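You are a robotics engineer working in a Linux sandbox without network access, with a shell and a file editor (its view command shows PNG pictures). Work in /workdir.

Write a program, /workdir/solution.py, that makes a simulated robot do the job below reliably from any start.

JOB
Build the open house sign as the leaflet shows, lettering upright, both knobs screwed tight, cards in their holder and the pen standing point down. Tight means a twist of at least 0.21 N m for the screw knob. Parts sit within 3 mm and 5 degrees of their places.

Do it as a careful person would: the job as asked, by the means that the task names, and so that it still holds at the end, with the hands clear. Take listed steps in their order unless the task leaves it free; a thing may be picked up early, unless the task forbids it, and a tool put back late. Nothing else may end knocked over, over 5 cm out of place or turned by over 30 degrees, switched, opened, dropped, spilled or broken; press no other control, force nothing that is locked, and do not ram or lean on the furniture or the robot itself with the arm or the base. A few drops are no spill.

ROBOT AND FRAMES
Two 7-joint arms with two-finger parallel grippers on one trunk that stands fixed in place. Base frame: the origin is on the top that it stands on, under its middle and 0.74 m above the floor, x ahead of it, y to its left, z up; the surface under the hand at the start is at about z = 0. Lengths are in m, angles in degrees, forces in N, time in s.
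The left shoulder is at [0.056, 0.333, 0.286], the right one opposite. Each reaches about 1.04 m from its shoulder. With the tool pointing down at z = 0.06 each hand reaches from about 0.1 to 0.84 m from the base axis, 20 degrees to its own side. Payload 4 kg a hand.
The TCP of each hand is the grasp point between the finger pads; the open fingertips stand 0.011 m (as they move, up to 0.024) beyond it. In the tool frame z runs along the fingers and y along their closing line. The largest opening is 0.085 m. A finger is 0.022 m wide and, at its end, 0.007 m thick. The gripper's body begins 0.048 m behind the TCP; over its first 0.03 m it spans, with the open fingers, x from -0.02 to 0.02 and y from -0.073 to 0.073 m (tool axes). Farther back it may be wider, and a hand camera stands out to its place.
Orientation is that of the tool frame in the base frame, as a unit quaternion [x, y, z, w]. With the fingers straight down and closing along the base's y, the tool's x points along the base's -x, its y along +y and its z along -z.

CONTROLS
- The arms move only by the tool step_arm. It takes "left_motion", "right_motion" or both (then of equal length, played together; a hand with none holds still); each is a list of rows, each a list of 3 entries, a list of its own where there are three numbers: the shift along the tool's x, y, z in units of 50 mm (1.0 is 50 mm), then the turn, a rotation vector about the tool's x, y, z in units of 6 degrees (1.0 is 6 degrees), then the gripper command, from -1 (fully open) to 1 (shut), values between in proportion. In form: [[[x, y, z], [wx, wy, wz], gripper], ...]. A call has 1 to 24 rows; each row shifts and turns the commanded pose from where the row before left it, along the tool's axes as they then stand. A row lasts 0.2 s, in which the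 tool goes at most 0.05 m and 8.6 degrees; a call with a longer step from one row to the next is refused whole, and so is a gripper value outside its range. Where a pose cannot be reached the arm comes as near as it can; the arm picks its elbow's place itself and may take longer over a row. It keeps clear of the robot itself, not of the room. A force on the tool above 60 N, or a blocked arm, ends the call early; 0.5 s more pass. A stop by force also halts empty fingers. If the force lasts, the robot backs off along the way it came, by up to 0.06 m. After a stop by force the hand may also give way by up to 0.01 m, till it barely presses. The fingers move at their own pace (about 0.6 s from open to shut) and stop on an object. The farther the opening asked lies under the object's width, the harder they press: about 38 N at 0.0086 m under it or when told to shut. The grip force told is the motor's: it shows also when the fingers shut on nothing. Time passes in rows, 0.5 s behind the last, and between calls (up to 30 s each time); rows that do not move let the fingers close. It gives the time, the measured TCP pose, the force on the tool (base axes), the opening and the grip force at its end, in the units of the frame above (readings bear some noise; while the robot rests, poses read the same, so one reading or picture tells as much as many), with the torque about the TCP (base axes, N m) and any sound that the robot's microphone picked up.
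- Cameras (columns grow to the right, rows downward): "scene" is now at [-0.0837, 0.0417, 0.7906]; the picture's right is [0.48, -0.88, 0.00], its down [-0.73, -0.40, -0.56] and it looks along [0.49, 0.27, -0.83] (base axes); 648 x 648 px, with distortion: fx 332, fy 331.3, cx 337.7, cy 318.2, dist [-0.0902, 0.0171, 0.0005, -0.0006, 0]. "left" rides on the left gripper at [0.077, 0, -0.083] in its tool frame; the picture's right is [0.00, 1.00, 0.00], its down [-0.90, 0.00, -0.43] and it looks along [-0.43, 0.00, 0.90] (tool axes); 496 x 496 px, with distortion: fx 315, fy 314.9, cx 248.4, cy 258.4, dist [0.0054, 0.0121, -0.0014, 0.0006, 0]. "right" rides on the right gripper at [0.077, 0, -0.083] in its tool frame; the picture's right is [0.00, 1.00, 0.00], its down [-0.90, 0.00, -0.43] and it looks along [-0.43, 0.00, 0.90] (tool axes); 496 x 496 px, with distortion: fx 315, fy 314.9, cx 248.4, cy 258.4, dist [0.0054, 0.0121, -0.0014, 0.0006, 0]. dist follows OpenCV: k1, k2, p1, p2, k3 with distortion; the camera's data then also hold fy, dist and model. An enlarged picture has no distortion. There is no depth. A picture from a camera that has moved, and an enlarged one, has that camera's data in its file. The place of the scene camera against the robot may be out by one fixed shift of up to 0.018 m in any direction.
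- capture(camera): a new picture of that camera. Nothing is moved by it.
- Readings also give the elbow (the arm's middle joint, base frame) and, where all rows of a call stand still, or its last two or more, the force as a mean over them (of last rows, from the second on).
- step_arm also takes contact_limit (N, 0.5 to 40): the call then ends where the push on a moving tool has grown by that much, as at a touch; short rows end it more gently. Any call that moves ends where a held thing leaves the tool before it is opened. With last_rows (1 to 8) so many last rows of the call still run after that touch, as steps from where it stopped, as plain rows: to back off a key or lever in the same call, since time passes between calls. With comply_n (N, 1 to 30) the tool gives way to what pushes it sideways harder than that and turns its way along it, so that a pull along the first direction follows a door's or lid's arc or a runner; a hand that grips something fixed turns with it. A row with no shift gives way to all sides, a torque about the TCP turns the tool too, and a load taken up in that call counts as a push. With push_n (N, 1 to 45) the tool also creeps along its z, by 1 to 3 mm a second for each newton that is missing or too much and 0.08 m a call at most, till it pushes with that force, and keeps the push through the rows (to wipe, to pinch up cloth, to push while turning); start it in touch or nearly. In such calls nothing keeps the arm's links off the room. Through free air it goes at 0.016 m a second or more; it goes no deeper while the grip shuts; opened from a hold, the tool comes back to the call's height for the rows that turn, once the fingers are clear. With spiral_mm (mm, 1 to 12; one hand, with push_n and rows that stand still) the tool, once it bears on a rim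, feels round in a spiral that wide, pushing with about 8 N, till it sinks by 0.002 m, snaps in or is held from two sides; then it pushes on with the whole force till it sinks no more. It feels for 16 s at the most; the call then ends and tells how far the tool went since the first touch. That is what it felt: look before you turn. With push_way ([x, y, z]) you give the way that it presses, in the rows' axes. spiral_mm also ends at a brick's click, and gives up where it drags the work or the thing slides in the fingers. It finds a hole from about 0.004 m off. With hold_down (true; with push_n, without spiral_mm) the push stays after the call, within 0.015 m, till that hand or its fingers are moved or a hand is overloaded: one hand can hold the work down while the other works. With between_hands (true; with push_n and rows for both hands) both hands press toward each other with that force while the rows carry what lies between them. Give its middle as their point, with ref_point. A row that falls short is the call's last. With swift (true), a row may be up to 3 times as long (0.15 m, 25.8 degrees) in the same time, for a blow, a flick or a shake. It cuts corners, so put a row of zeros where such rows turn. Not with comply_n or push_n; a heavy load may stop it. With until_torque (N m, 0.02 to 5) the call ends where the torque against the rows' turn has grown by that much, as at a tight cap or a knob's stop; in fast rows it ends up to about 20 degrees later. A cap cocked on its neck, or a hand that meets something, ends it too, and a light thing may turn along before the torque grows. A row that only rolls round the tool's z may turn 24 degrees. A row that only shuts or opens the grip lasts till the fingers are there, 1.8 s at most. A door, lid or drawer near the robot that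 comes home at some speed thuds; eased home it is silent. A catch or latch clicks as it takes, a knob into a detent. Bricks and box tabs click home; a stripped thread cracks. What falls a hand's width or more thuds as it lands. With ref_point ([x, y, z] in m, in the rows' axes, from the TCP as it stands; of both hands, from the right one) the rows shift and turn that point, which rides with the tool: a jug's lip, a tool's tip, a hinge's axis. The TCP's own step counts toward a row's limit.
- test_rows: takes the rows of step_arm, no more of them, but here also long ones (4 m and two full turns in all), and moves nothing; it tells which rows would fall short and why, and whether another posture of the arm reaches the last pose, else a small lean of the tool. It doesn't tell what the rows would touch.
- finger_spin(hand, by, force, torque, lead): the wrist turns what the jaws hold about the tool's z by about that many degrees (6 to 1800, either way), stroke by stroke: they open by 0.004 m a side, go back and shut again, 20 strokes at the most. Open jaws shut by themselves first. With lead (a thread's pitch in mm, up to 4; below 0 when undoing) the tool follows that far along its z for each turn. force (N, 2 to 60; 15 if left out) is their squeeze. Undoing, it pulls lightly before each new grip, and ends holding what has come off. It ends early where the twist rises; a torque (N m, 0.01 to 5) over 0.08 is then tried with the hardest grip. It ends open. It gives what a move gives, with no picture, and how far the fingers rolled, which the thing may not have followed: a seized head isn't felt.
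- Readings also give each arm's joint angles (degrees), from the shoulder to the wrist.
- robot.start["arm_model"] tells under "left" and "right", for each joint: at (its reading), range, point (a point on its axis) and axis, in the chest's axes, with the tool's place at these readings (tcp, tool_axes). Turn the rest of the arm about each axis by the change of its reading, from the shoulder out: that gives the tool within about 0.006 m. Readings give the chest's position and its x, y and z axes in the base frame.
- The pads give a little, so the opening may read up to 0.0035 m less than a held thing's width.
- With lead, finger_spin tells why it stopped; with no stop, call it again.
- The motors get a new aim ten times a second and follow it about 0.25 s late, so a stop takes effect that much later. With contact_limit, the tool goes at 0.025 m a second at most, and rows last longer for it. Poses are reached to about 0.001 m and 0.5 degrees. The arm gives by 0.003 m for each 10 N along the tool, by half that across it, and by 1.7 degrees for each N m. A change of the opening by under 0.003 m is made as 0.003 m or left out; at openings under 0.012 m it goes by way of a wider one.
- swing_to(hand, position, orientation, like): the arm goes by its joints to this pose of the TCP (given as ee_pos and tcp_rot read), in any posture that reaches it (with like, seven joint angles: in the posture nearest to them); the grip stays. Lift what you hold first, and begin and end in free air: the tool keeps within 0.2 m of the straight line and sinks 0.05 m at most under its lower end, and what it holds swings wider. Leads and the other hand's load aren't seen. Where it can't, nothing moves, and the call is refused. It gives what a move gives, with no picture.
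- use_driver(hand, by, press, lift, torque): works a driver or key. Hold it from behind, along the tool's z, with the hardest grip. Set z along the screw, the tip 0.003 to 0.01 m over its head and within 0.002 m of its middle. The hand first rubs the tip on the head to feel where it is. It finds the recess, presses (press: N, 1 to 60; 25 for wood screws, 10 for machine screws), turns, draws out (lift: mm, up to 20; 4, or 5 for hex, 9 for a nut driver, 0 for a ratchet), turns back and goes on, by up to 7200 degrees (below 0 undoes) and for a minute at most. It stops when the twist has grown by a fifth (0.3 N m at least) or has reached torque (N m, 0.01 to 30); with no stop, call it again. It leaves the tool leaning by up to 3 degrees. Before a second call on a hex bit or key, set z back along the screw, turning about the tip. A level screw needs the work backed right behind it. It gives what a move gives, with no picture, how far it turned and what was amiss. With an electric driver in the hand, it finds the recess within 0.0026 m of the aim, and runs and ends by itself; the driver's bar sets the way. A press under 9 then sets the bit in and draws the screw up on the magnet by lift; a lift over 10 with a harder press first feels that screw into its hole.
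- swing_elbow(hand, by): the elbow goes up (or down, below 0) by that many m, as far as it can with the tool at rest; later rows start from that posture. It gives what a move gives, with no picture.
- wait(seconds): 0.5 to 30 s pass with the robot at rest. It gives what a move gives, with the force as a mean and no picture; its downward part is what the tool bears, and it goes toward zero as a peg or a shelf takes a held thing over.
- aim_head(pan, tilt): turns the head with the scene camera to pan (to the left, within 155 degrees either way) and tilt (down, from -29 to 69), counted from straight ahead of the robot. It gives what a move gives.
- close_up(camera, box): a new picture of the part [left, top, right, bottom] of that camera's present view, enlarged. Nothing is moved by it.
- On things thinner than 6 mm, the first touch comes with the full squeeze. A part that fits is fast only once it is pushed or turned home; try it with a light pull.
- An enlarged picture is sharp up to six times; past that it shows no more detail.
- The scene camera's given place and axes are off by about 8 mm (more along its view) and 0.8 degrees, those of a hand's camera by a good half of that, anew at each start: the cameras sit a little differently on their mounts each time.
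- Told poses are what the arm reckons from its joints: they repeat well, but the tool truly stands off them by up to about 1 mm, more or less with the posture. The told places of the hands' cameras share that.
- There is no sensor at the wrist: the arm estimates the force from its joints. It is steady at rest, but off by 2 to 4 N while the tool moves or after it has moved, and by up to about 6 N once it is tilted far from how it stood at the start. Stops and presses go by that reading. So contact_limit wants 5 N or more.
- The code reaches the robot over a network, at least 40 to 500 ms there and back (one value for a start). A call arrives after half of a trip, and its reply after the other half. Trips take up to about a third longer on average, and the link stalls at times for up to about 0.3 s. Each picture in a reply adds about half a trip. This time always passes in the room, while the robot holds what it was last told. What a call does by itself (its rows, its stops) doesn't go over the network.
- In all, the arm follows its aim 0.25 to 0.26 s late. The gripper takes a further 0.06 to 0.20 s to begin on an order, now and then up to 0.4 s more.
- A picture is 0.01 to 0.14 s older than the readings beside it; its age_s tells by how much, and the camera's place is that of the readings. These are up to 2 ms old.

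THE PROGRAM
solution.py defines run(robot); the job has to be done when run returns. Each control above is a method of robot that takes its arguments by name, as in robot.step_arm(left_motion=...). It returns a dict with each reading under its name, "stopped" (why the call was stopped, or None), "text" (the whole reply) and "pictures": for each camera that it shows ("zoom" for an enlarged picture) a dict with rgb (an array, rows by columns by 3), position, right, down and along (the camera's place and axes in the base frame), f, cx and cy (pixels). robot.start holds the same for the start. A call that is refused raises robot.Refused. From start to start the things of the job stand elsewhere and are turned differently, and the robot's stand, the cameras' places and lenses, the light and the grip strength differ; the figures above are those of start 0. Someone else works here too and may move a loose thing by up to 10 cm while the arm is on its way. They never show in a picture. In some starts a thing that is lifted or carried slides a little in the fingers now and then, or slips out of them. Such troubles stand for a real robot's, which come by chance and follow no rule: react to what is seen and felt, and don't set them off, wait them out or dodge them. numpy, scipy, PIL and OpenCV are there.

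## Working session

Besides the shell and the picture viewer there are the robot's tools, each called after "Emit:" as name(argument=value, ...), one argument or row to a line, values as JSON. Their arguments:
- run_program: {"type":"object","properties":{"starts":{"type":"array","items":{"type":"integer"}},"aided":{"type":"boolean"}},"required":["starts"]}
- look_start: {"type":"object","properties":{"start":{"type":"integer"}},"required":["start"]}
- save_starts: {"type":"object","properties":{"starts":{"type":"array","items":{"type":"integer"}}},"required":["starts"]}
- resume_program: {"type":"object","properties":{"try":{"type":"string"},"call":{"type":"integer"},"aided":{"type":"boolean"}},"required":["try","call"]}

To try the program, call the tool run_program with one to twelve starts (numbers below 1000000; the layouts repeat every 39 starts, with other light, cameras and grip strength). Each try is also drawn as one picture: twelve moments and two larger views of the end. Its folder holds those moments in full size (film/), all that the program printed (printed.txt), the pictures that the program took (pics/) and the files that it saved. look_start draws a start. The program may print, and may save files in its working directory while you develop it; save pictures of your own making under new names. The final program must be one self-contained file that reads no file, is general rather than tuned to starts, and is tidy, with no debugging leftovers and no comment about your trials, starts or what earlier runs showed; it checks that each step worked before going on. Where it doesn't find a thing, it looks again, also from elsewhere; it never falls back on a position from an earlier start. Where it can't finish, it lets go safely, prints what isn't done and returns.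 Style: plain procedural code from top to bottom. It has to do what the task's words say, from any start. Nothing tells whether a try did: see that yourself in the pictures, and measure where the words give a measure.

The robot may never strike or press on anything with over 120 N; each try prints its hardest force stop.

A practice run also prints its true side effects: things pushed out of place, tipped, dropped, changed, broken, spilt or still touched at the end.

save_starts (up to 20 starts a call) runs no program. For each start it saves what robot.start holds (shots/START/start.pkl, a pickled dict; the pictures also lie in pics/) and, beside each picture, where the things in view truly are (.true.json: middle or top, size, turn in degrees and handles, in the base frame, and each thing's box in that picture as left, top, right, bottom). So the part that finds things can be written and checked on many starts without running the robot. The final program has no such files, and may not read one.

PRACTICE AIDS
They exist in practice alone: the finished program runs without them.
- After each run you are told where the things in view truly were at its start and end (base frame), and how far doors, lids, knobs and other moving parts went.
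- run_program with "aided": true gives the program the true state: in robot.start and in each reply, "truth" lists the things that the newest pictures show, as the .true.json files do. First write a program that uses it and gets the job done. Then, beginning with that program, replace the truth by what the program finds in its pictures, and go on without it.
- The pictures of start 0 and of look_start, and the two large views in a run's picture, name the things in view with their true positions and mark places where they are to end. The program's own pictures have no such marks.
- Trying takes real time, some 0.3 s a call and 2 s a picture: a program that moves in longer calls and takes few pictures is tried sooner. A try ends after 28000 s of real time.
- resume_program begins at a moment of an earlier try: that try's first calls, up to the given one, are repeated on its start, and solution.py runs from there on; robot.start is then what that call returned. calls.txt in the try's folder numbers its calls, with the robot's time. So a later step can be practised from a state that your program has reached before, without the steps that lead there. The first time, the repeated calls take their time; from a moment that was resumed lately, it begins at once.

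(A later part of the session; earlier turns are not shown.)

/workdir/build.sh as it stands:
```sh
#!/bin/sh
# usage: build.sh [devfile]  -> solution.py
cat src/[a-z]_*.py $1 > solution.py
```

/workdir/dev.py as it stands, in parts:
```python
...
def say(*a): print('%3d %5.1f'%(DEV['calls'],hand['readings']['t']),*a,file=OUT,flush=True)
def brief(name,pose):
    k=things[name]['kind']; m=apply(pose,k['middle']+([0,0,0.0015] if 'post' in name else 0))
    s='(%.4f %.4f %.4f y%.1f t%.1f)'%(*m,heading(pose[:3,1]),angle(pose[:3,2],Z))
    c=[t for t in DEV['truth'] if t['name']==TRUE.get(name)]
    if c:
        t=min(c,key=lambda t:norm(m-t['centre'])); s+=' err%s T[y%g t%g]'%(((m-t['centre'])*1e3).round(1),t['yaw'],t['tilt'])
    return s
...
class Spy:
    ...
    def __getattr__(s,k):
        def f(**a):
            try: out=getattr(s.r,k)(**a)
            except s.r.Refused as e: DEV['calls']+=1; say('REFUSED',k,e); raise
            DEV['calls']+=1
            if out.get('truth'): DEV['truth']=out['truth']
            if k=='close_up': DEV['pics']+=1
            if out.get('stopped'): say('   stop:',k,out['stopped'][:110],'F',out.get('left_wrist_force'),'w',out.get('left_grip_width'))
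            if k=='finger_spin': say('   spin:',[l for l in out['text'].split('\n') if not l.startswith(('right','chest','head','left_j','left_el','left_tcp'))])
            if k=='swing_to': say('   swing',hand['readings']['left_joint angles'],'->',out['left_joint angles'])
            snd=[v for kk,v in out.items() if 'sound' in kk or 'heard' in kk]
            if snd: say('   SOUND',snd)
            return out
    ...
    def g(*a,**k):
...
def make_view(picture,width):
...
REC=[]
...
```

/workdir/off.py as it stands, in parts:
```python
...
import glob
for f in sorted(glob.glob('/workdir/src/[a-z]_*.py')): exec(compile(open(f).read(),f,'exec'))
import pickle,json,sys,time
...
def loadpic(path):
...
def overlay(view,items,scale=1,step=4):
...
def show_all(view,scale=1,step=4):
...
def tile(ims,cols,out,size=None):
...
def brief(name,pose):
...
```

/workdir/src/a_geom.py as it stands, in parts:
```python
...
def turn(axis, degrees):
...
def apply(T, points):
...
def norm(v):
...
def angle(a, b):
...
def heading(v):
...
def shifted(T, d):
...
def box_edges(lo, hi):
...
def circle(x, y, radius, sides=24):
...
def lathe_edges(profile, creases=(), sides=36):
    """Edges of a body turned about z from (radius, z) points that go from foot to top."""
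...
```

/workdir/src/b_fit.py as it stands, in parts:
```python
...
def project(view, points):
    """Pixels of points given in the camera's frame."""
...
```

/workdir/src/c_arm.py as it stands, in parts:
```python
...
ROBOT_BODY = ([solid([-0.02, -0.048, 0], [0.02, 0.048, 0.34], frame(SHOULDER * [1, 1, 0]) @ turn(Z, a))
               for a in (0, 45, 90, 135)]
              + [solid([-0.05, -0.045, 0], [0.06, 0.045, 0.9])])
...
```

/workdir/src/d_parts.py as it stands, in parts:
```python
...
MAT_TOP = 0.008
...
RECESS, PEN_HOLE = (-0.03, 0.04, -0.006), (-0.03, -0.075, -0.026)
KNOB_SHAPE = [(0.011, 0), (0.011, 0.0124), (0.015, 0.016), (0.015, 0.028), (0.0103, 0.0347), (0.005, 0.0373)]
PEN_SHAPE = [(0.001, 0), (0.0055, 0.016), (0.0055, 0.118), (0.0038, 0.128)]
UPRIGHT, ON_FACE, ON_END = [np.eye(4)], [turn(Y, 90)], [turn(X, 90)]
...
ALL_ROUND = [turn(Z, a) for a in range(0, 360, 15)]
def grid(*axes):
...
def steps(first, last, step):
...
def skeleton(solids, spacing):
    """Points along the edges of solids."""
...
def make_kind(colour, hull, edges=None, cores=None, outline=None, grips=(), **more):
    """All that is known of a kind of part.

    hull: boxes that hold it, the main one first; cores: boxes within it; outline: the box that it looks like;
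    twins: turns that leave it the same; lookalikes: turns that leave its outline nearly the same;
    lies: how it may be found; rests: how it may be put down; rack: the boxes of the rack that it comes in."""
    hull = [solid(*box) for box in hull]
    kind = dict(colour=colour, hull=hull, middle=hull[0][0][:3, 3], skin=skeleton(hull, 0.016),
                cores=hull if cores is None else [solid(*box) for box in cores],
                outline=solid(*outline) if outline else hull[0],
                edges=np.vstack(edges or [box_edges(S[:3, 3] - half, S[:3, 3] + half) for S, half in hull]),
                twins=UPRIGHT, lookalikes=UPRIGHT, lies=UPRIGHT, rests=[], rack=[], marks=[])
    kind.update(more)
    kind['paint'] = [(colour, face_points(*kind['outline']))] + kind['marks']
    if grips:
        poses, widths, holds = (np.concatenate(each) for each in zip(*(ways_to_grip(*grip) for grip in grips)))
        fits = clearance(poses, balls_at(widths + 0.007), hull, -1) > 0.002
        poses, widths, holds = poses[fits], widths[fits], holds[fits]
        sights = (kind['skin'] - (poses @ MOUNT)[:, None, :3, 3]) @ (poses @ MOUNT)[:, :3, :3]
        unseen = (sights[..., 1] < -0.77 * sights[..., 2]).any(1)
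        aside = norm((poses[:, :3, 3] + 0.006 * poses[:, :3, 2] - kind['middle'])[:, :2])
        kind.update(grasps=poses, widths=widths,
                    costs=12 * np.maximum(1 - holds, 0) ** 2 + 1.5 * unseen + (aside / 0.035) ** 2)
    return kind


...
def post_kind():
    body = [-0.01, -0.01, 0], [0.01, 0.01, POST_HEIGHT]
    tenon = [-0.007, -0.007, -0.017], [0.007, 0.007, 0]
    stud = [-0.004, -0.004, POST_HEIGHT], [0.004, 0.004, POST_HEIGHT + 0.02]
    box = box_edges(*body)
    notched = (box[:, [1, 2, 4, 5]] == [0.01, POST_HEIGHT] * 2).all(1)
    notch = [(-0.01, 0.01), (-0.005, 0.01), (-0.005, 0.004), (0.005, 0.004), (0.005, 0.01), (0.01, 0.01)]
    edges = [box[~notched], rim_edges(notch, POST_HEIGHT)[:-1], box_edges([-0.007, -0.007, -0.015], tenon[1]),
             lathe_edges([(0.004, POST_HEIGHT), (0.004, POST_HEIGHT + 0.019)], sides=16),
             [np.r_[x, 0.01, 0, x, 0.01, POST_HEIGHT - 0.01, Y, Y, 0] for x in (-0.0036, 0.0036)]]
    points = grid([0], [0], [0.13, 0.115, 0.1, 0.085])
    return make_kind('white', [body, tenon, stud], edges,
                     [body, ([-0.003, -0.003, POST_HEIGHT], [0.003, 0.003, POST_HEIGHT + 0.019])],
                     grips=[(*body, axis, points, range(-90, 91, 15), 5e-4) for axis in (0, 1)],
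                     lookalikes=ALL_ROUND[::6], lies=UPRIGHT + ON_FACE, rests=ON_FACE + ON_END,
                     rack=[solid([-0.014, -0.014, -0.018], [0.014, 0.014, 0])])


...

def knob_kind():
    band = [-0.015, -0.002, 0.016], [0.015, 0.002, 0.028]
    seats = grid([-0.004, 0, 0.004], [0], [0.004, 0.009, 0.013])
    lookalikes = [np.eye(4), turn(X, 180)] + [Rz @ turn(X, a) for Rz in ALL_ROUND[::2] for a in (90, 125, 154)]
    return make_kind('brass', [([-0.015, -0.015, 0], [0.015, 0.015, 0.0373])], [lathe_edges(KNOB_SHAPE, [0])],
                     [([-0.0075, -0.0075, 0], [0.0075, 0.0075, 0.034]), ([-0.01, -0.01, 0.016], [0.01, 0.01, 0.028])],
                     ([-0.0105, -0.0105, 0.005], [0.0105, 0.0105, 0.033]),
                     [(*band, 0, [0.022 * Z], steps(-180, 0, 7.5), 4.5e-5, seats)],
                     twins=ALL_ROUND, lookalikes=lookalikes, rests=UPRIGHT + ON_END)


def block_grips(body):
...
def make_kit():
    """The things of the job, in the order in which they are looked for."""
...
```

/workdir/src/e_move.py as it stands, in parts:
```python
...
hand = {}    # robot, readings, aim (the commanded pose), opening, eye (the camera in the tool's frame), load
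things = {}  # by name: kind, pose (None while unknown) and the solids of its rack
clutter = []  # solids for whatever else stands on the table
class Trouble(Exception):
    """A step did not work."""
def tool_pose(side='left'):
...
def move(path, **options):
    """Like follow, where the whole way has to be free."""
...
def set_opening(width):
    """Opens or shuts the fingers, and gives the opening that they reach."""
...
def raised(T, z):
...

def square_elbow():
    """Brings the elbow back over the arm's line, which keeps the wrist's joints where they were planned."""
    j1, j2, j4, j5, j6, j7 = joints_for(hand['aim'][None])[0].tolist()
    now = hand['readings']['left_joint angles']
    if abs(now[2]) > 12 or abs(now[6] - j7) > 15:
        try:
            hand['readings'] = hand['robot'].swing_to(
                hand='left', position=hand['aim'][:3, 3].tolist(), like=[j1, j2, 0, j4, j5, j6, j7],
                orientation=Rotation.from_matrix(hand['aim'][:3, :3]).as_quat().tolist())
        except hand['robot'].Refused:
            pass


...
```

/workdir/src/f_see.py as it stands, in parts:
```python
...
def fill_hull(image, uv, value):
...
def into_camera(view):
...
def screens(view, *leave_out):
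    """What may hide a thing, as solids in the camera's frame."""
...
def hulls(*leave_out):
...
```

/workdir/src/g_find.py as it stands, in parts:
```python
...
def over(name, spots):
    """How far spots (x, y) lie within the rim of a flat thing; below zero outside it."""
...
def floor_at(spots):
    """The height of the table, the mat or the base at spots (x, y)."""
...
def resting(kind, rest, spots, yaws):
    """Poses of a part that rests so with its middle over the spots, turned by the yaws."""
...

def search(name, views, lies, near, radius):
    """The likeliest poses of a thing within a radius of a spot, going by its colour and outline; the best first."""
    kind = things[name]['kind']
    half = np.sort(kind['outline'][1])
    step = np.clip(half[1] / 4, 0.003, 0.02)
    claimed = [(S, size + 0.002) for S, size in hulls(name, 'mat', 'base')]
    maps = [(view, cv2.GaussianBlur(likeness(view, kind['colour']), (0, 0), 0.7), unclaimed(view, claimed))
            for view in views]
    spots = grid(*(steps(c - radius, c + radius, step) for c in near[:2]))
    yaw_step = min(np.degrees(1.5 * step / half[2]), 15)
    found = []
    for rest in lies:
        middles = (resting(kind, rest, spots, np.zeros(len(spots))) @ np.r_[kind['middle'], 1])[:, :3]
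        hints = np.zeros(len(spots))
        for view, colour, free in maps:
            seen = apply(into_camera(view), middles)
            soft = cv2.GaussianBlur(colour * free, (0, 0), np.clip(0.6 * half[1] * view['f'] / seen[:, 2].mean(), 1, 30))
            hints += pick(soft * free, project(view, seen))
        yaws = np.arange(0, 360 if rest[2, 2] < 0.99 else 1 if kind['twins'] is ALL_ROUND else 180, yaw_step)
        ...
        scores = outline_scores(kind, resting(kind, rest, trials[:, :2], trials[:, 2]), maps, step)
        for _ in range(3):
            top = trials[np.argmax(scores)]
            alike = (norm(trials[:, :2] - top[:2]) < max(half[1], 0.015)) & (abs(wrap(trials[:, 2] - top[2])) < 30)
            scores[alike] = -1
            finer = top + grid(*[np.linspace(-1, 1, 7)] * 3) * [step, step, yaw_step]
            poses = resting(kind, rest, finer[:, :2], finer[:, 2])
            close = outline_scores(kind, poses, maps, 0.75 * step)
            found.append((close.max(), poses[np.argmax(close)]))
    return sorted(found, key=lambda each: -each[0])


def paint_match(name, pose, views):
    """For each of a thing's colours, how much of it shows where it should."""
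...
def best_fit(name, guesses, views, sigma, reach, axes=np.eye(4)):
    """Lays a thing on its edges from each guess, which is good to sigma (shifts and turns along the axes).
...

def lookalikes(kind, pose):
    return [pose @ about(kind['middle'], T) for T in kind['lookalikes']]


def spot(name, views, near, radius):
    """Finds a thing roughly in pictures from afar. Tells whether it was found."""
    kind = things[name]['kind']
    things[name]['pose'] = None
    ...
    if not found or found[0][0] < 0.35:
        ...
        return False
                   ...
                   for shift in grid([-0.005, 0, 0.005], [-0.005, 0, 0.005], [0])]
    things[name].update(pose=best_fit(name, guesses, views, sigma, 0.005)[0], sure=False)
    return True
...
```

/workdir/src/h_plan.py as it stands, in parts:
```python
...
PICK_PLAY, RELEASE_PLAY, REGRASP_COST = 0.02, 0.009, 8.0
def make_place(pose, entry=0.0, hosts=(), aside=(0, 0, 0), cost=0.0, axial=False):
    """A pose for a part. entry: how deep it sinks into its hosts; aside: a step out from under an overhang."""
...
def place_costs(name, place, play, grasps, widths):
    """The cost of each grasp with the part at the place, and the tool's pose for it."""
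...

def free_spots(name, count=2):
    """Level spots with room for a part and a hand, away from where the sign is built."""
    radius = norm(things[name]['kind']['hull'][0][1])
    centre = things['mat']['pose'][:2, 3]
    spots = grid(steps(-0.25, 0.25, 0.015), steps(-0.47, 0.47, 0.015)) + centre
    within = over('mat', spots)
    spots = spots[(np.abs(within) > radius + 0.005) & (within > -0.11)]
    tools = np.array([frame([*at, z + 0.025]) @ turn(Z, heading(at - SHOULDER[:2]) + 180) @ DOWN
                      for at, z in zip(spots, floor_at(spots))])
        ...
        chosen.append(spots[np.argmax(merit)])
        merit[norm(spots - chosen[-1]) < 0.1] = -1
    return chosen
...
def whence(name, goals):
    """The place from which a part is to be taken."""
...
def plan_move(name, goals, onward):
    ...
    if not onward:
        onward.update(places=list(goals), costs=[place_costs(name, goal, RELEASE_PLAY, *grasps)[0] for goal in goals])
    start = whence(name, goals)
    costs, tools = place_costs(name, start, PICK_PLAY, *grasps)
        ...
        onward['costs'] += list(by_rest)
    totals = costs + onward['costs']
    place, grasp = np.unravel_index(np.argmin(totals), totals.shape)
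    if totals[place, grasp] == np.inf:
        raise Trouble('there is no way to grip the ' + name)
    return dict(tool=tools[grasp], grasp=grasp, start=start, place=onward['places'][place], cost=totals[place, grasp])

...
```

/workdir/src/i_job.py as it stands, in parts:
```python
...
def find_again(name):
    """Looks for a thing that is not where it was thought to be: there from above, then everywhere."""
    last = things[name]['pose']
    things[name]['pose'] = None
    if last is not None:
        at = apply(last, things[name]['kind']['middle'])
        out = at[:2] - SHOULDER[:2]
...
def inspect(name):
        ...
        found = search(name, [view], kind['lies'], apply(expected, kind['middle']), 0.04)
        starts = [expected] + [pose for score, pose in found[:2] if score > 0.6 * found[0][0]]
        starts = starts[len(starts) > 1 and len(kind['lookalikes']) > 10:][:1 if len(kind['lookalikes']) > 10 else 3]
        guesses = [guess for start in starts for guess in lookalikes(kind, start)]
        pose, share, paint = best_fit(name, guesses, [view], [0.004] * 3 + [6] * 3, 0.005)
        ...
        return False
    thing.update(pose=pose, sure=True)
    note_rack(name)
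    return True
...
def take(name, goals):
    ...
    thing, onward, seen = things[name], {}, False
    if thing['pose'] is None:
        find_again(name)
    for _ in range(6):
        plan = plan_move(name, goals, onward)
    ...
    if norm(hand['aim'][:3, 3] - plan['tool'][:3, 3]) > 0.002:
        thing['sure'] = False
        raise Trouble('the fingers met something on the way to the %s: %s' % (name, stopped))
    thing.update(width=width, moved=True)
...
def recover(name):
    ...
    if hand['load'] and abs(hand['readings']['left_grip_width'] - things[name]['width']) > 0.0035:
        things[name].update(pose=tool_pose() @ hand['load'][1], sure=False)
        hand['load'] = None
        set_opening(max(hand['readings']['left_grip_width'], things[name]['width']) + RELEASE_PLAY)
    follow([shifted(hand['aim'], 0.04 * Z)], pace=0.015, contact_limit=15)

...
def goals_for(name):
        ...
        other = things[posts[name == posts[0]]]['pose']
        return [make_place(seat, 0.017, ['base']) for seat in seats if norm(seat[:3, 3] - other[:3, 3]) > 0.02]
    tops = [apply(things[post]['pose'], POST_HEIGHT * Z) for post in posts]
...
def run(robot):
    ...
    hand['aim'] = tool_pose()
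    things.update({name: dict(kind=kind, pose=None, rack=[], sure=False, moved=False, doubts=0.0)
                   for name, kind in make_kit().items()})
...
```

View /workdir/runs/010_start7/film.png

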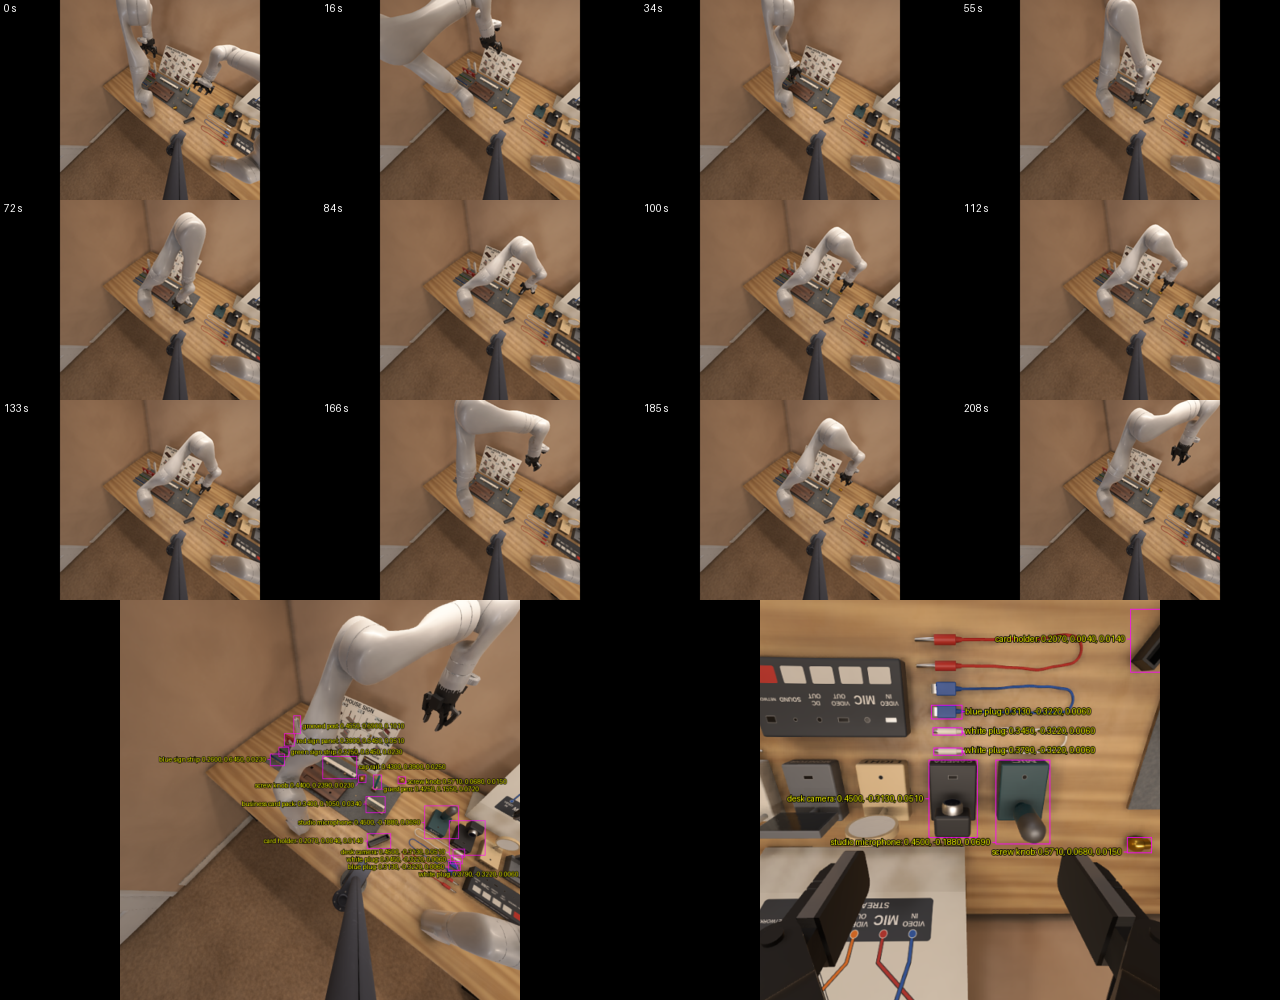

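```bash
cd /workdir && cat >> off.py <<'E'
KIT=None
def openrun(d):
    global RUN,REC,PICS,KIT
    RUN=sorted(glob.glob('/workdir/runs/'+d+'*'))[0]; REC=pickle.load(open(RUN+'/rec.pkl','rb'))
    ids=[int(l.split()[0]) for l in open(RUN+'/calls.txt') if 'close_up' in l]
    PICS=dict(zip(ids,sorted(glob.glob(RUN+'/pics/*_zoom.png'))))
    KIT=KIT or make_kit()
def restore(r):
    things.clear(); things.update({n:dict(t,kind=KIT[n]) for n,t in r['things'].items()})
    clutter[:]=r['clutter']; hand.update(r['hand']); hand['readings']={'left_grip_width':r['width']}
def view_at(i,w): 
    v=make_view(loadpic(PICS[i]),w); v['id']=i; return v
def fits(i): return [r for r in REC if r['what']=='fit' and r['views'][0][0]==i and len(r['views'])==1]
def shot(i,k=-1,others=False):
    r=fits(i)[k]; restore(r); v=view_at(*r['views'][0]); things[r['name']]['pose']=r['result'][0]
    names=[n for n in things if things[n]['pose'] is not None] if others else [r['name']]
    im=overlay(v,[(things[n]['kind'],into_camera(v)@things[n]['pose'],screens(v,n)) for n in names],1,6)
    cv2.putText(im,'%d %.2f'%(i,r['result'][1]),(5,30),0,1,(255,255,0),2); return im
E
cat > sh.py <<'E'
exec(open('/workdir/off.py').read())
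openrun(sys.argv[1]); ids=[int(a) for a in sys.argv[4:]]
tile([shot(i,others=len(ids)<3) for i in ids],int(sys.argv[2]),'/workdir/a.png',int(sys.argv[3]))
E
python sh.py 010 4 330 26 30 39 52 63 98 105 111
```

```text
(no output)
```

View /workdir/a.png

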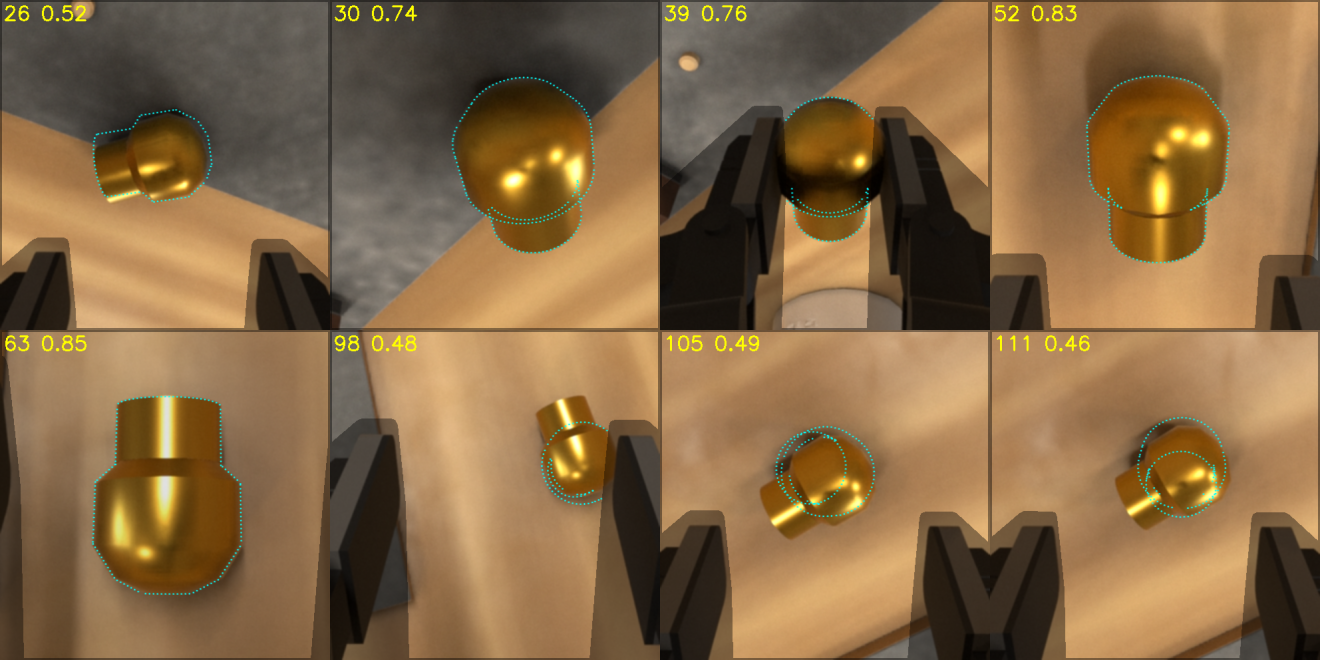

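```bash
cd /workdir && cat > t5.py <<'E'
exec(open('off.py').read())
openrun('010'); r=[r for r in REC if r['what']=='plan'][0]; restore(r)
ids=sorted(PICS)[:6]
ims=[]
for i in ids:
    v=view_at(i,.085); im=show_all(v,1,6)
    for S,h in clutter:
        uv=project(v,apply(into_camera(v),skeleton([(S,h)],0.004)))
        for u in uv: cv2.circle(im,tuple(np.clip(u,-5,5000).astype(int)),1,(255,0,255),-1)
    ims.append(im)
print(ims[0].shape,[ (S[:3,3].round(3),h.round(3)) for S,h in clutter])
tile(ims,3,'a.png',600)
E
python t5.py
```

```text
(496, 496, 3) [(array([0.204, 0.002, 0.075]), array([0.014, 0.052, 0.075])), (array([0.265, 0.21 , 0.01 ]), array([0.004, 0.004, 0.01 ])), (array([ 0.296, -0.191,  0.005]), array([0.081, 0.025, 0.005])), (array([0.34 , 0.106, 0.01 ]), array([0.056, 0.017, 0.01 ])), (array([0.34 , 0.211, 0.01 ]), array([0.005, 0.005, 0.01 ])), (array([0.355, 0.142, 0.01 ]), array([0.01 , 0.002, 0.01 ])), (array([ 0.382, -0.195,  0.005]), array([0.007, 0.076, 0.005])), (array([ 0.472, -0.211,  0.075]), array([0.061, 0.075, 0.075])), (array([0.463, 0.23 , 0.01 ]), array([0.006, 0.002, 0.01 ]))]
```

View /workdir/a.png

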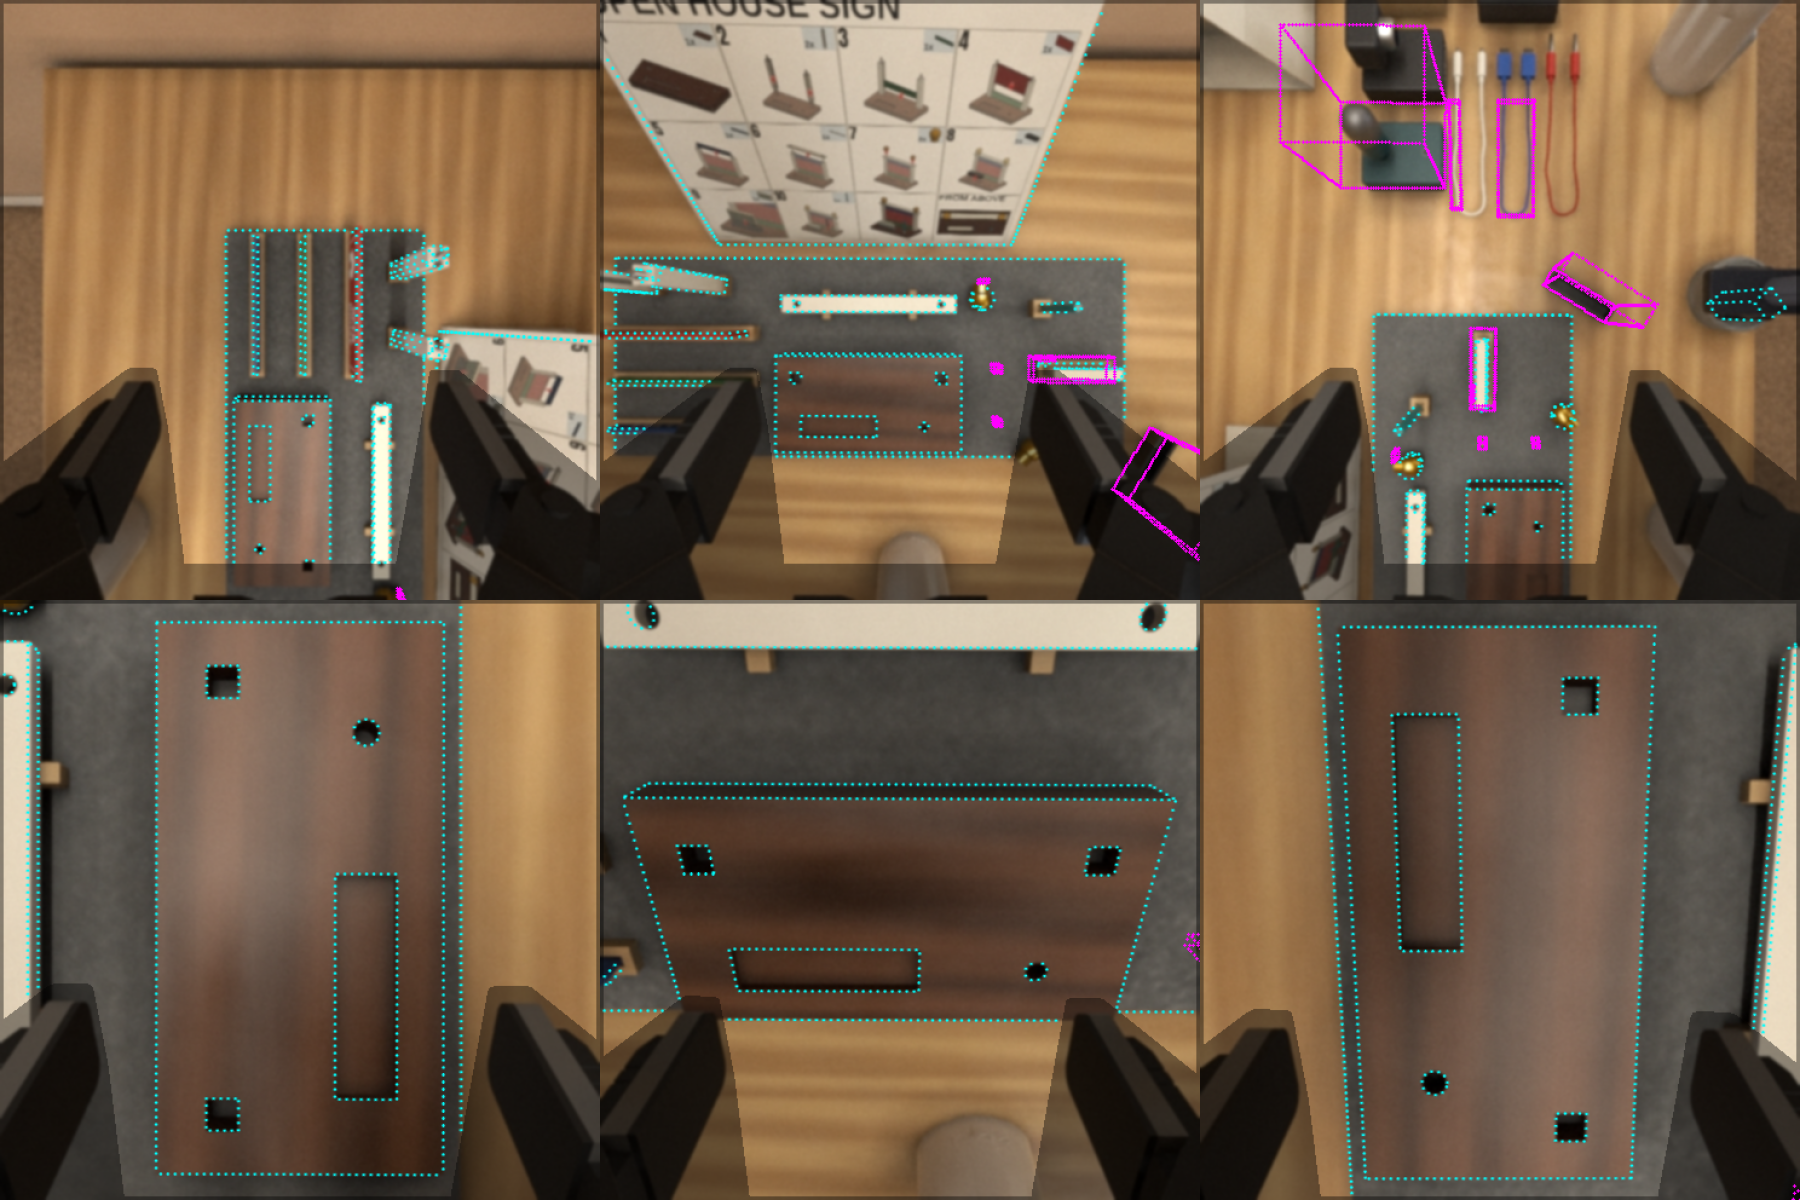

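```bash
cd /workdir && cat > ed.py <<'E'
def sub(f,a,b,n=1):
    p='/workdir/src/'+f+'.py' if '/' not in f and '.' not in f else f
    s=open(p).read()
    assert s.count(a)>=1,('missing',f,a[:60])
    assert n!=1 or s.count(a)==1,('ambiguous',f,a[:60])
    open(p,'w').write(s.replace(a,b))
def fn(f,name,new):
    import re
    p='/workdir/src/'+f+'.py'; s=open(p).read()
    m=re.search(r'^def '+name+r'\(.*?(?=^\S|\Z)',s[s.index('def '+name+'('):],re.S|re.M) 
    i=s.index('\ndef '+name+'(')+1
    m=re.search(r'\n\n\n(?=\S)|\n\Z',s[i:])
    open(p,'w').write(s[:i]+new.strip('\n')+s[i+m.start():])
E
python - <<'E'
exec(open('/workdir/ed.py').read())
fn('d_parts','knob_kind','''
def knob_kind():
    band = [-0.015, -0.002, 0.016], [0.015, 0.002, 0.028]
    seats = grid([-0.005, 0, 0.005], [0], [0.005, 0.009, 0.013, 0.017])
    rings = [np.c_[circle(0, 0, r, 12), np.full(12, z)] for r, z in KNOB_SHAPE]
    return make_kind('brass', [([-0.015, -0.015, 0], [0.015, 0.015, 0.0373])], [lathe_edges(KNOB_SHAPE, [0])],
                     [([-0.0075, -0.0075, 0], [0.0075, 0.0075, 0.034]), ([-0.01, -0.01, 0.016], [0.01, 0.01, 0.028])],
                     ([-0.0105, -0.0105, 0.005], [0.0105, 0.0105, 0.033]),
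                     [(*band, 0, [0.022 * Z], steps(-180, 0, 7.5), 4.5e-5, seats)],
                     twins=ALL_ROUND, rests=UPRIGHT + ON_END, lumps=[np.vstack(rings[:2]), np.vstack(rings[1:])])
''')
sub('d_parts',"rack=[], marks=[])","rack=[], marks=[], lumps=[])")
sub('d_parts',"KNOB_SHAPE = [(0.011, 0), (0.011, 0.0124), (0.015, 0.016), (0.015, 0.028), (0.0103, 0.0347), (0.005, 0.0373)]",
 "KNOB_SHAPE = [(0.0109, 0), (0.0109, 0.0124), (0.0149, 0.016), (0.0149, 0.028), (0.0103, 0.0345), (0.005, 0.0371)]")
sub('g_find','''def search(name, views, lies, near, radius):''','''def by_silhouette(kind, near, maps):
    """The poses near a spot in which a part that may lie any way best covers the patch of its colour."""
    around = near[:2] + grid(*[steps(-0.008, 0.008, 0.004)] * 2)
    attitudes = [(0, 0), (180, 0), *grid([90, 125, 154], steps(0, 330, 30)), *grid([100], steps(15, 345, 30))]
    poses = np.array([resting(kind, turn(X, tilt), around, np.full(len(around), yaw)) for tilt, yaw in attitudes])
    scores = np.zeros(poses.shape[:2])
    for view, colour, free in maps:
        M = into_camera(view) @ poses
        lumps = [project(view, points @ M[..., :3, :3].swapaxes(2, 3) + M[..., None, :3, 3]) for points in kind['lumps']]
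        corner = np.concatenate(lumps, 2).min((0, 1, 2))
        scale = 64 / (np.concatenate(lumps, 2) - corner).max()
        gain = cv2.warpAffine((colour - 0.3) * free, np.c_[np.eye(2), -corner] * scale, (64, 64))
        for k in np.ndindex(scores.shape):
            mask = np.zeros((64, 64), np.float32)
            for uv in lumps:
                fill_hull(mask, (uv[k] - corner) * scale, 1)
            scores[k] += np.vdot(mask, gain)
    return [poses[k, np.argmax(scores[k])] for k in np.argsort(-scores.max(1))[:5]]


def search(name, views, lies, near, radius):''')
sub('g_find',"for S, size in hulls(name, 'mat', 'base')]","for S, size in hulls(name, 'mat', 'base') + ROBOT_BODY]")
sub('g_find',"""    spots = grid(*(steps(c - radius, c + radius, step) for c in near[:2]))
""","""    spots = grid(*(steps(c - radius, c + radius, step) for c in near[:2]))
    spots = spots[norm(spots) > 0.075]
""")
sub('g_find',"""            found.append((close.max(), poses[np.argmax(close)]))
    return sorted(found, key=lambda each: -each[0])""","""            found.append((close.max(), poses[np.argmax(close)]))
    found.sort(key=lambda each: -each[0])
    if found and kind['lumps']:
        return [(found[0][0], pose) for pose in by_silhouette(kind, found[0][1][:3, 3], maps)]
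    return found""")
sub('g_find','''def lookalikes(kind, pose):''','''def grounded(kind, pose, view):
    """The pose, moved along the line of sight to where the part rests on the table or the mat, if that is near."""
    lowest = apply(pose, kind['edges'][:, :3])[:, 2].min()
    gap = min((lowest, lowest - MAT_TOP), key=abs)
    sight = apply(pose, kind['middle']) - (view['tool'] @ hand['eye'])[:3, 3]
    return shifted(pose, -gap * sight / sight[2]) if abs(gap) < 0.003 else pose


def lookalikes(kind, pose):''')
sub('i_job',"""        starts = [expected] + [pose for score, pose in found[:2] if score > 0.6 * found[0][0]]
        starts = starts[len(starts) > 1 and len(kind['lookalikes']) > 10:][:1 if len(kind['lookalikes']) > 10 else 3]
""","""        starts = [expected] + [pose for score, pose in found[:5 if kind['lumps'] else 2] if score > 0.6 * found[0][0]]
""")
sub('i_job',"    thing.update(pose=pose, sure=True)\n    note_rack","    thing.update(pose=grounded(kind, pose, view), sure=True)\n    note_rack")
E
cat > t6.py <<'E'
exec(open('off.py').read())
openrun('010'); ims=[]
for i in (26,30,52,63,98,102,105,108,111,114,117):
    r=fits(i)[0]; restore(r); v=view_at(*r['views'][0]); name=r['name']; kind=KIT[name]
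    t=time.time()
    exp=r['guesses'][0]
    found=search(name,[v],kind['lies'],apply(exp,kind['middle']),0.04); t1=time.time()-t
    pose,share,paint=best_fit(name,[p for _,p in found],[v],[.004]*3+[6]*3,.005)
    pose,share,paint=best_fit(name,[pose],[v],[.003]*3+[4]*3,.002)
    tr=min([t for t in r['truth'] if t['name']=='screw knob'],key=lambda t:norm(pose[:3,3]-t['centre']))
    print(i,'%.2f %.2f %.2f'%(found[0][0],share,paint),brief(name,pose),(apply(pose,kind['middle'])-tr['centre'])*1e3,(apply(grounded(kind,pose,v),kind['middle'])-tr['centre'])*1e3,'%.1f %.1f'%(t1,time.time()-t))
    ims.append(overlay(v,[(kind,into_camera(v)@pose,[])],1,6))
tile(ims,6,'a.png',250)
E
python t6.py
```

```text
26 0.43 0.70 0.93 (0.2291 0.1694 0.0225 yaw -41.0 tilt 94.9) [ 0.099  0.354 -0.525] [0.927 0.688 0.642] 0.1 0.3
30 0.64 0.74 0.92 (0.2286 0.1694 0.0224 yaw -2.0 tilt 91.5) [-0.436  0.418 -0.632] [ 0.076 -0.24   0.133] 0.1 0.3
52 0.42 0.84 0.95 (0.5329 0.0548 0.0143 yaw -40.0 tilt 91.5) [-0.137  0.804 -0.673] [-0.147  0.287  0.131] 0.1 0.3
63 0.49 0.87 0.96 (0.5339 0.0537 0.0145 yaw -6.7 tilt 90.3) [ 0.931 -0.256 -0.517] [ 0.932 -0.292 -0.068] 0.1 0.3
98 0.51 0.79 0.94 (0.5729 0.0680 0.0128 yaw 107.5 tilt 88.5) [ 1.858 -0.001 -2.178] [ 1.418 -0.345 -0.037] 0.1 0.2
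102 0.38 0.78 0.90 (0.5710 0.0684 0.0142 yaw -75.7 tilt 90.1) [ 0.001  0.399 -0.784] [-0.059  0.372 -0.086] 0.1 0.2
105 0.51 0.78 0.96 (0.5701 0.0686 0.0118 yaw -74.6 tilt 91.2) [-0.862  0.629 -3.176] [-0.862  0.629 -3.176] 0.1 0.3
108 0.40 0.78 0.95 (0.5711 0.0692 0.0141 yaw -88.3 tilt 90.8) [ 0.112  1.211 -0.889] [0.111 1.198 0.036] 0.1 0.2
111 0.44 0.77 0.96 (0.5703 0.0682 0.0124 yaw -159.3 tilt 90.2) [-0.733  0.219 -2.576] [ 0.093 -0.191 -0.068] 0.2 0.3
114 0.40 0.79 0.92 (0.5710 0.0691 0.0143 yaw -90.1 tilt 90.8) [ 0.014  1.06  -0.743] [0.014 1.066 0.022] 0.1 0.2
117 0.40 0.81 0.96 (0.5712 0.0677 0.0145 yaw -127.5 tilt 91.4) [ 0.199 -0.315 -0.541] [ 0.437 -0.376  0.115] 0.1 0.2
```

```bash
cd /workdir && python - <<'E'
exec(open('/workdir/ed.py').read())
fn('g_find','grounded','''
def grounded(kind, pose, view):
    """The pose, moved along the line of sight to where the part rests on what is under it, if that is near."""
    points = apply(pose, kind['edges'][:, :3])
    gap = min(points[:, 2].min() - floor_at(points[:, :2]), key=abs)
    sight = apply(pose, kind['middle']) - (view['tool'] @ hand['eye'])[:3, 3]
    return shifted(pose, -gap * sight / sight[2]) if abs(gap) < 0.0045 else pose
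''')
sub('d_parts',"tenon = [-0.007, -0.007, -0.017]","tenon = [-0.007, -0.007, -0.018]")
sub('d_parts',"box_edges([-0.007, -0.007, -0.015], tenon[1])","box_edges([-0.007, -0.007, -0.016], tenon[1])")
sub('i_job',"make_place(seat, 0.017, ['base'])","make_place(seat, 0.018, ['base'])")
sub('h_plan',"""    spots = grid(steps(-0.25, 0.25, 0.015), steps(-0.47, 0.47, 0.015)) + centre
    within = over('mat', spots)
    spots = spots[(np.abs(within) > radius + 0.005) & (within > -0.11)]
""","""    spots = grid(steps(-0.2, 0.2, 0.01), steps(-0.4, 0.4, 0.01)) + centre
    spots = spots[over('mat', spots) > radius + 0.01]
""")
sub('h_plan',"def free_spots(name, count=2):","def free_spots(name, count=3):")
sub('h_plan','"""Level spots with room','"""Spots on the mat with room')
sub('h_plan',"merit[norm(spots - chosen[-1]) < 0.1] = -1","merit[norm(spots - chosen[-1]) < 0.06] = -1")
fn('e_move','square_elbow','''
def square_elbow():
    """Lifts the elbow back over the arm's line, which keeps the wrist's joints where they were planned."""
    if abs(hand['readings']['left_joint angles'][2]) > 12:
        hand['readings'] = hand['robot'].swing_elbow(hand='left', by=0.2)
''')
sub('h_plan',"""    totals = costs + onward['costs']
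    place, grasp = np.unravel_index(np.argmin(totals), totals.shape)
""","""    totals = costs + onward['costs']
    totals[:, onward['grasp']] -= 4
    place, grasp = np.unravel_index(np.argmin(totals), totals.shape)
    onward['grasp'] = [grasp]
""")
sub('h_plan',"""        onward.update(places=list(goals), costs=[place_costs(name, goal, RELEASE_PLAY, *grasps)[0] for goal in goals])
""","""        onward.update(places=list(goals), grasp=[],
                      costs=[place_costs(name, goal, RELEASE_PLAY, *grasps)[0] for goal in goals])
""")
sub('i_job',"""    last = things[name]['pose']
    things[name]['pose'] = None
""","""    last = things[name]['pose']
    things[name]['pose'] = None
    move([raised(hand['aim'], 0.2)], pace=0.03)
""")
sub('i_job',"""    if thing['pose'] is None:
        find_again(name)
    for _ in range(6):""","""    if thing['pose'] is None or thing['lost']:
        find_again(name)
    for _ in range(6):""")
sub('i_job',"""        thing['sure'] = False
        raise Trouble('the fingers met""","""        raise Trouble('the fingers met""")
sub('i_job',"""        things[name].update(pose=tool_pose() @ hand['load'][1], sure=False)
        hand['load'] = None
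        set_opening(max(hand['readings']['left_grip_width'], things[name]['width']) + RELEASE_PLAY)
""","""        things[name]['pose'] = tool_pose() @ hand['load'][1]
        hand['load'] = None
        set_opening(max(hand['readings']['left_grip_width'], things[name]['width']) + RELEASE_PLAY)
    things[name]['lost'] = not hand['load']
""")
sub('g_find',"reach=0.005)[0], sure=False)" if 0 else "sigma, 0.005)[0], sure=False)","sigma, 0.005)[0], sure=False, lost=False)")
sub('i_job',"sure=False, moved=False, doubts=0.0)","sure=False, lost=False, moved=False, doubts=0.0)")
sub('dev.py',"if k=='swing_to':","if k.startswith('swing'):")
sub('dev.py',"""s='(%.4f %.4f %.4f y%.1f t%.1f)'%(*m,heading(pose[:3,1]),angle(pose[:3,2],Z))""","""s='(%.4f %.4f %.4f y%.1f t%.1f)'%(*m,heading(pose[:3,1] if abs(pose[2,2])>.8 else pose[:3,2]),angle(pose[:3,2],Z))""")
sub('dev.py',"[0,0,0.0015] if","[0,0,0.001] if")
E
./build.sh dev.py
```

```text
(no output)
```

Emit:
run_program(
  starts=[7],
  aided=true,
)

```text
start 7: the program ran to its end; ended at 124 s after 76 calls; force stops 0; side effects: none; picture: runs/011_start7/film.png
truly, at the start (base frame, m): grooved post middle [0.455, 0.69, 0.101], turned -90.0 degrees; grooved post middle [0.455, 0.6, 0.101], turned 90.0 degrees; green sign strip middle [0.325, 0.645, 0.023], turned -90.0 degrees; red sign panel middle [0.39, 0.645, 0.051], turned -90.0 degrees; blue sign strip middle [0.26, 0.645, 0.023], turned -90.0 degrees; cap rail middle [0.43, 0.39, 0.025], turned -90.0 degrees; card holder middle [0.207, 0.004, 0.014], turned 148.0 degrees; business card pack middle [0.34, 0.105, 0.034], turned -90.0 degrees; guest pen middle [0.425, 0.155, 0.072], turned -90.0 degrees; screw knob middle [0.229, 0.169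, 0.023], turned -148.0 degrees; screw knob middle [0.44, 0.237, 0.023], turned 60.0 degrees; studio microphone middle [0.45, -0.188, 0.069], turned -90.0 degrees; sign parts board middle [0.355, 0.39, 0.017], turned -90.0 degrees; white lead middle [0.362, -0.203, 0.003]; sign leaflet middle [0.614, 0.402, 0.133], turned -91.0 degrees; sign base middle [0.295, 0.39, 0.021], turned -90.0 degrees
truly, at the end (base frame, m): grooved post middle [0.455, 0.69, 0.101], turned -90.0 degrees; grooved post middle [0.455, 0.6, 0.101], turned 90.0 degrees; green sign strip middle [0.325, 0.645, 0.023], turned -90.0 degrees; red sign panel middle [0.39, 0.645, 0.051], turned -90.0 degrees; blue sign strip middle [0.26, 0.645, 0.023], turned -90.0 degrees; cap rail middle [0.43, 0.39, 0.025], turned -90.0 degrees; card holder middle [0.207, 0.004, 0.014], turned 148.0 degrees; business card pack middle [0.34, 0.105, 0.034], turned -90.0 degrees; guest pen middle [0.425, 0.155, 0.072], turned -90.0 degrees; screw knob middle [0.229, 0.169, 0.023], turned -148.0 degrees; screw knob middle [0.44, 0.237, 0.023], turned 60.0 degrees; desk camera middle [0.45, -0.313, 0.051], turned -90.0 degrees; white plug middle [0.345, -0.322, 0.006], turned 180.0 degrees; white plug middle [0.379, -0.322, 0.006], turned -180.0 degrees; blue plug middle [0.313, -0.322, 0.006], turned 180.0 degrees; studio microphone middle [0.45, -0.188, 0.069], turned -90.0 degrees
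there is no way to grip the first knob; trying again
there is no way to grip the first knob; trying again
there is no way to grip the first knob; trying again
there is no way to grip the first knob; trying again
there is no way to grip the first knob; trying again
there is no way to grip the first knob; trying again
there is no way to grip the first knob; trying again
there is no way to grip the first knob; trying again
there is no way to grip the first knob; trying again
Stopped: the first knob is not in its place. Not in place: first post, second post, green strip, red panel, blue strip, rail, first knob, second knob, holder, cards, pen.
```

```bash
cd /workdir && cat >> dev.py <<'E'
_print=print
def print(*a,**k):
    if k: _print(*a,**k)
    else: say('PRINT',*a)
E
grep -n "knob\|swing\|holder" runs/011_start7/log.txt | head -12; cat > t5.py <<'E'
exec(open('off.py').read())
openrun('011'); r=[r for r in REC if r['what']=='plan'][0]; restore(r); name=r['name']; kind=KIT[name]
print([ (S[:3,3].round(3),h.round(3)) for S,h in clutter])
print(brief(name,things[name]['pose']), len(kind['grasps']))
start=whence(name,r['goals'])
c,t=place_costs(name,start,PICK_PLAY,kind['grasps'],kind['widths']); print(np.isfinite(c).sum(), c.min())
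print([ (g['pose'][:3,3].round(3), place_costs(name,g,RELEASE_PLAY,kind['grasps'],kind['widths'])[0].min()) for g in r['goals']])
print(things[name]['pose'],apply(things[name]['pose'],kind['edges'][:,:3])[:,2].min())
E
python t5.py
```

```text
13: 11  22.0 spot first knob (0.2281 0.1685 0.0238 y-45.1 t100.0) err[-0.9 -0.5  0.8] T[y-148 t90] 0.2s
14: 11  22.0 spot second knob (0.4417 0.2363 0.0233 y-180.0 t90.0) err[ 1.7 -0.7  0.3] T[y60 t90] 0.3s
15: 11  22.0 spot holder (0.2102 0.0022 0.0139 y153.4 t0.0) err[ 3.2 -1.8 -0.1] T[y148 t0] 0.9s
17: 13  33.5    swing [-18.4, 17.5, 32.5, 122.9, -27.6, 66.1, 158.1] -> [-18.1, 17.5, 32.4, 122.9, -27.4, 65.9, 157.7]
18: 17  40.8    swing [30.2, 13.7, 50.6, 124.0, -11.8, 52.0, 27.7] -> [12.2, 11.2, 28.3, 123.5, -5.6, 51.0, 19.6]
19: 21  48.5    swing [38.9, 2.4, 33.2, 134.6, 19.7, 46.7, -109.8] -> [38.8, 2.4, 33.2, 134.6, 19.7, 46.7, -109.6]
22: 23  50.4 === bring first knob
23: 23  50.4 TROUBLE in plan_move : there is no way to grip the first knob
24: 29  64.2    swing [79.8, -28.2, 17.4, 123.6, 18.6, 59.9, -24.6] -> [66.1, -26.4, 11.4, 123.5, 11.4, 57.7, -14.8]
25: 31  66.6    fit first knob pic 31 n 1 share 0.70 paint 0.90 (0.2285 0.1700 0.0238 y-44.8 t100.0) err[-0.5  1.   0.8] T[y-148 t90] 0.0s
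26: 31  66.6 spot first knob (0.2285 0.1700 0.0238 y-44.8 t100.0) err[-0.5  1.   0.8] T[y-148 t90] 0.2s
27: 31  66.6 TROUBLE in plan_move : there is no way to grip the first knob
[(array([0.267, 0.209, 0.01 ]), array([0.005, 0.005, 0.01 ])), (array([ 0.297, -0.191,  0.005]), array([0.025, 0.081, 0.005])), (array([0.341, 0.106, 0.01 ]), array([0.017, 0.054, 0.01 ])), (array([0.342, 0.21 , 0.01 ]), array([0.004, 0.004, 0.01 ])), (array([ 0.384, -0.196,  0.005]), array([0.007, 0.076, 0.005])), (array([ 0.473, -0.211,  0.075]), array([0.075, 0.061, 0.075]))]
(0.2281 0.1685 0.0238 yaw -45.1 tilt 100.0) 592
25 0.8009969071845306
[(array([0.256, 0.07 , 0.008]), np.float64(0.1600453585896076)), (array([0.256, 0.13 , 0.008]), np.float64(0.24714509711464538))]
[[ 0.708  0.123  0.695  0.215]
 [ 0.706 -0.123 -0.698  0.181]
 [-0.     0.985 -0.174  0.027]
 [ 0.     0.     0.     1.   ]] 0.007483530964404555
```

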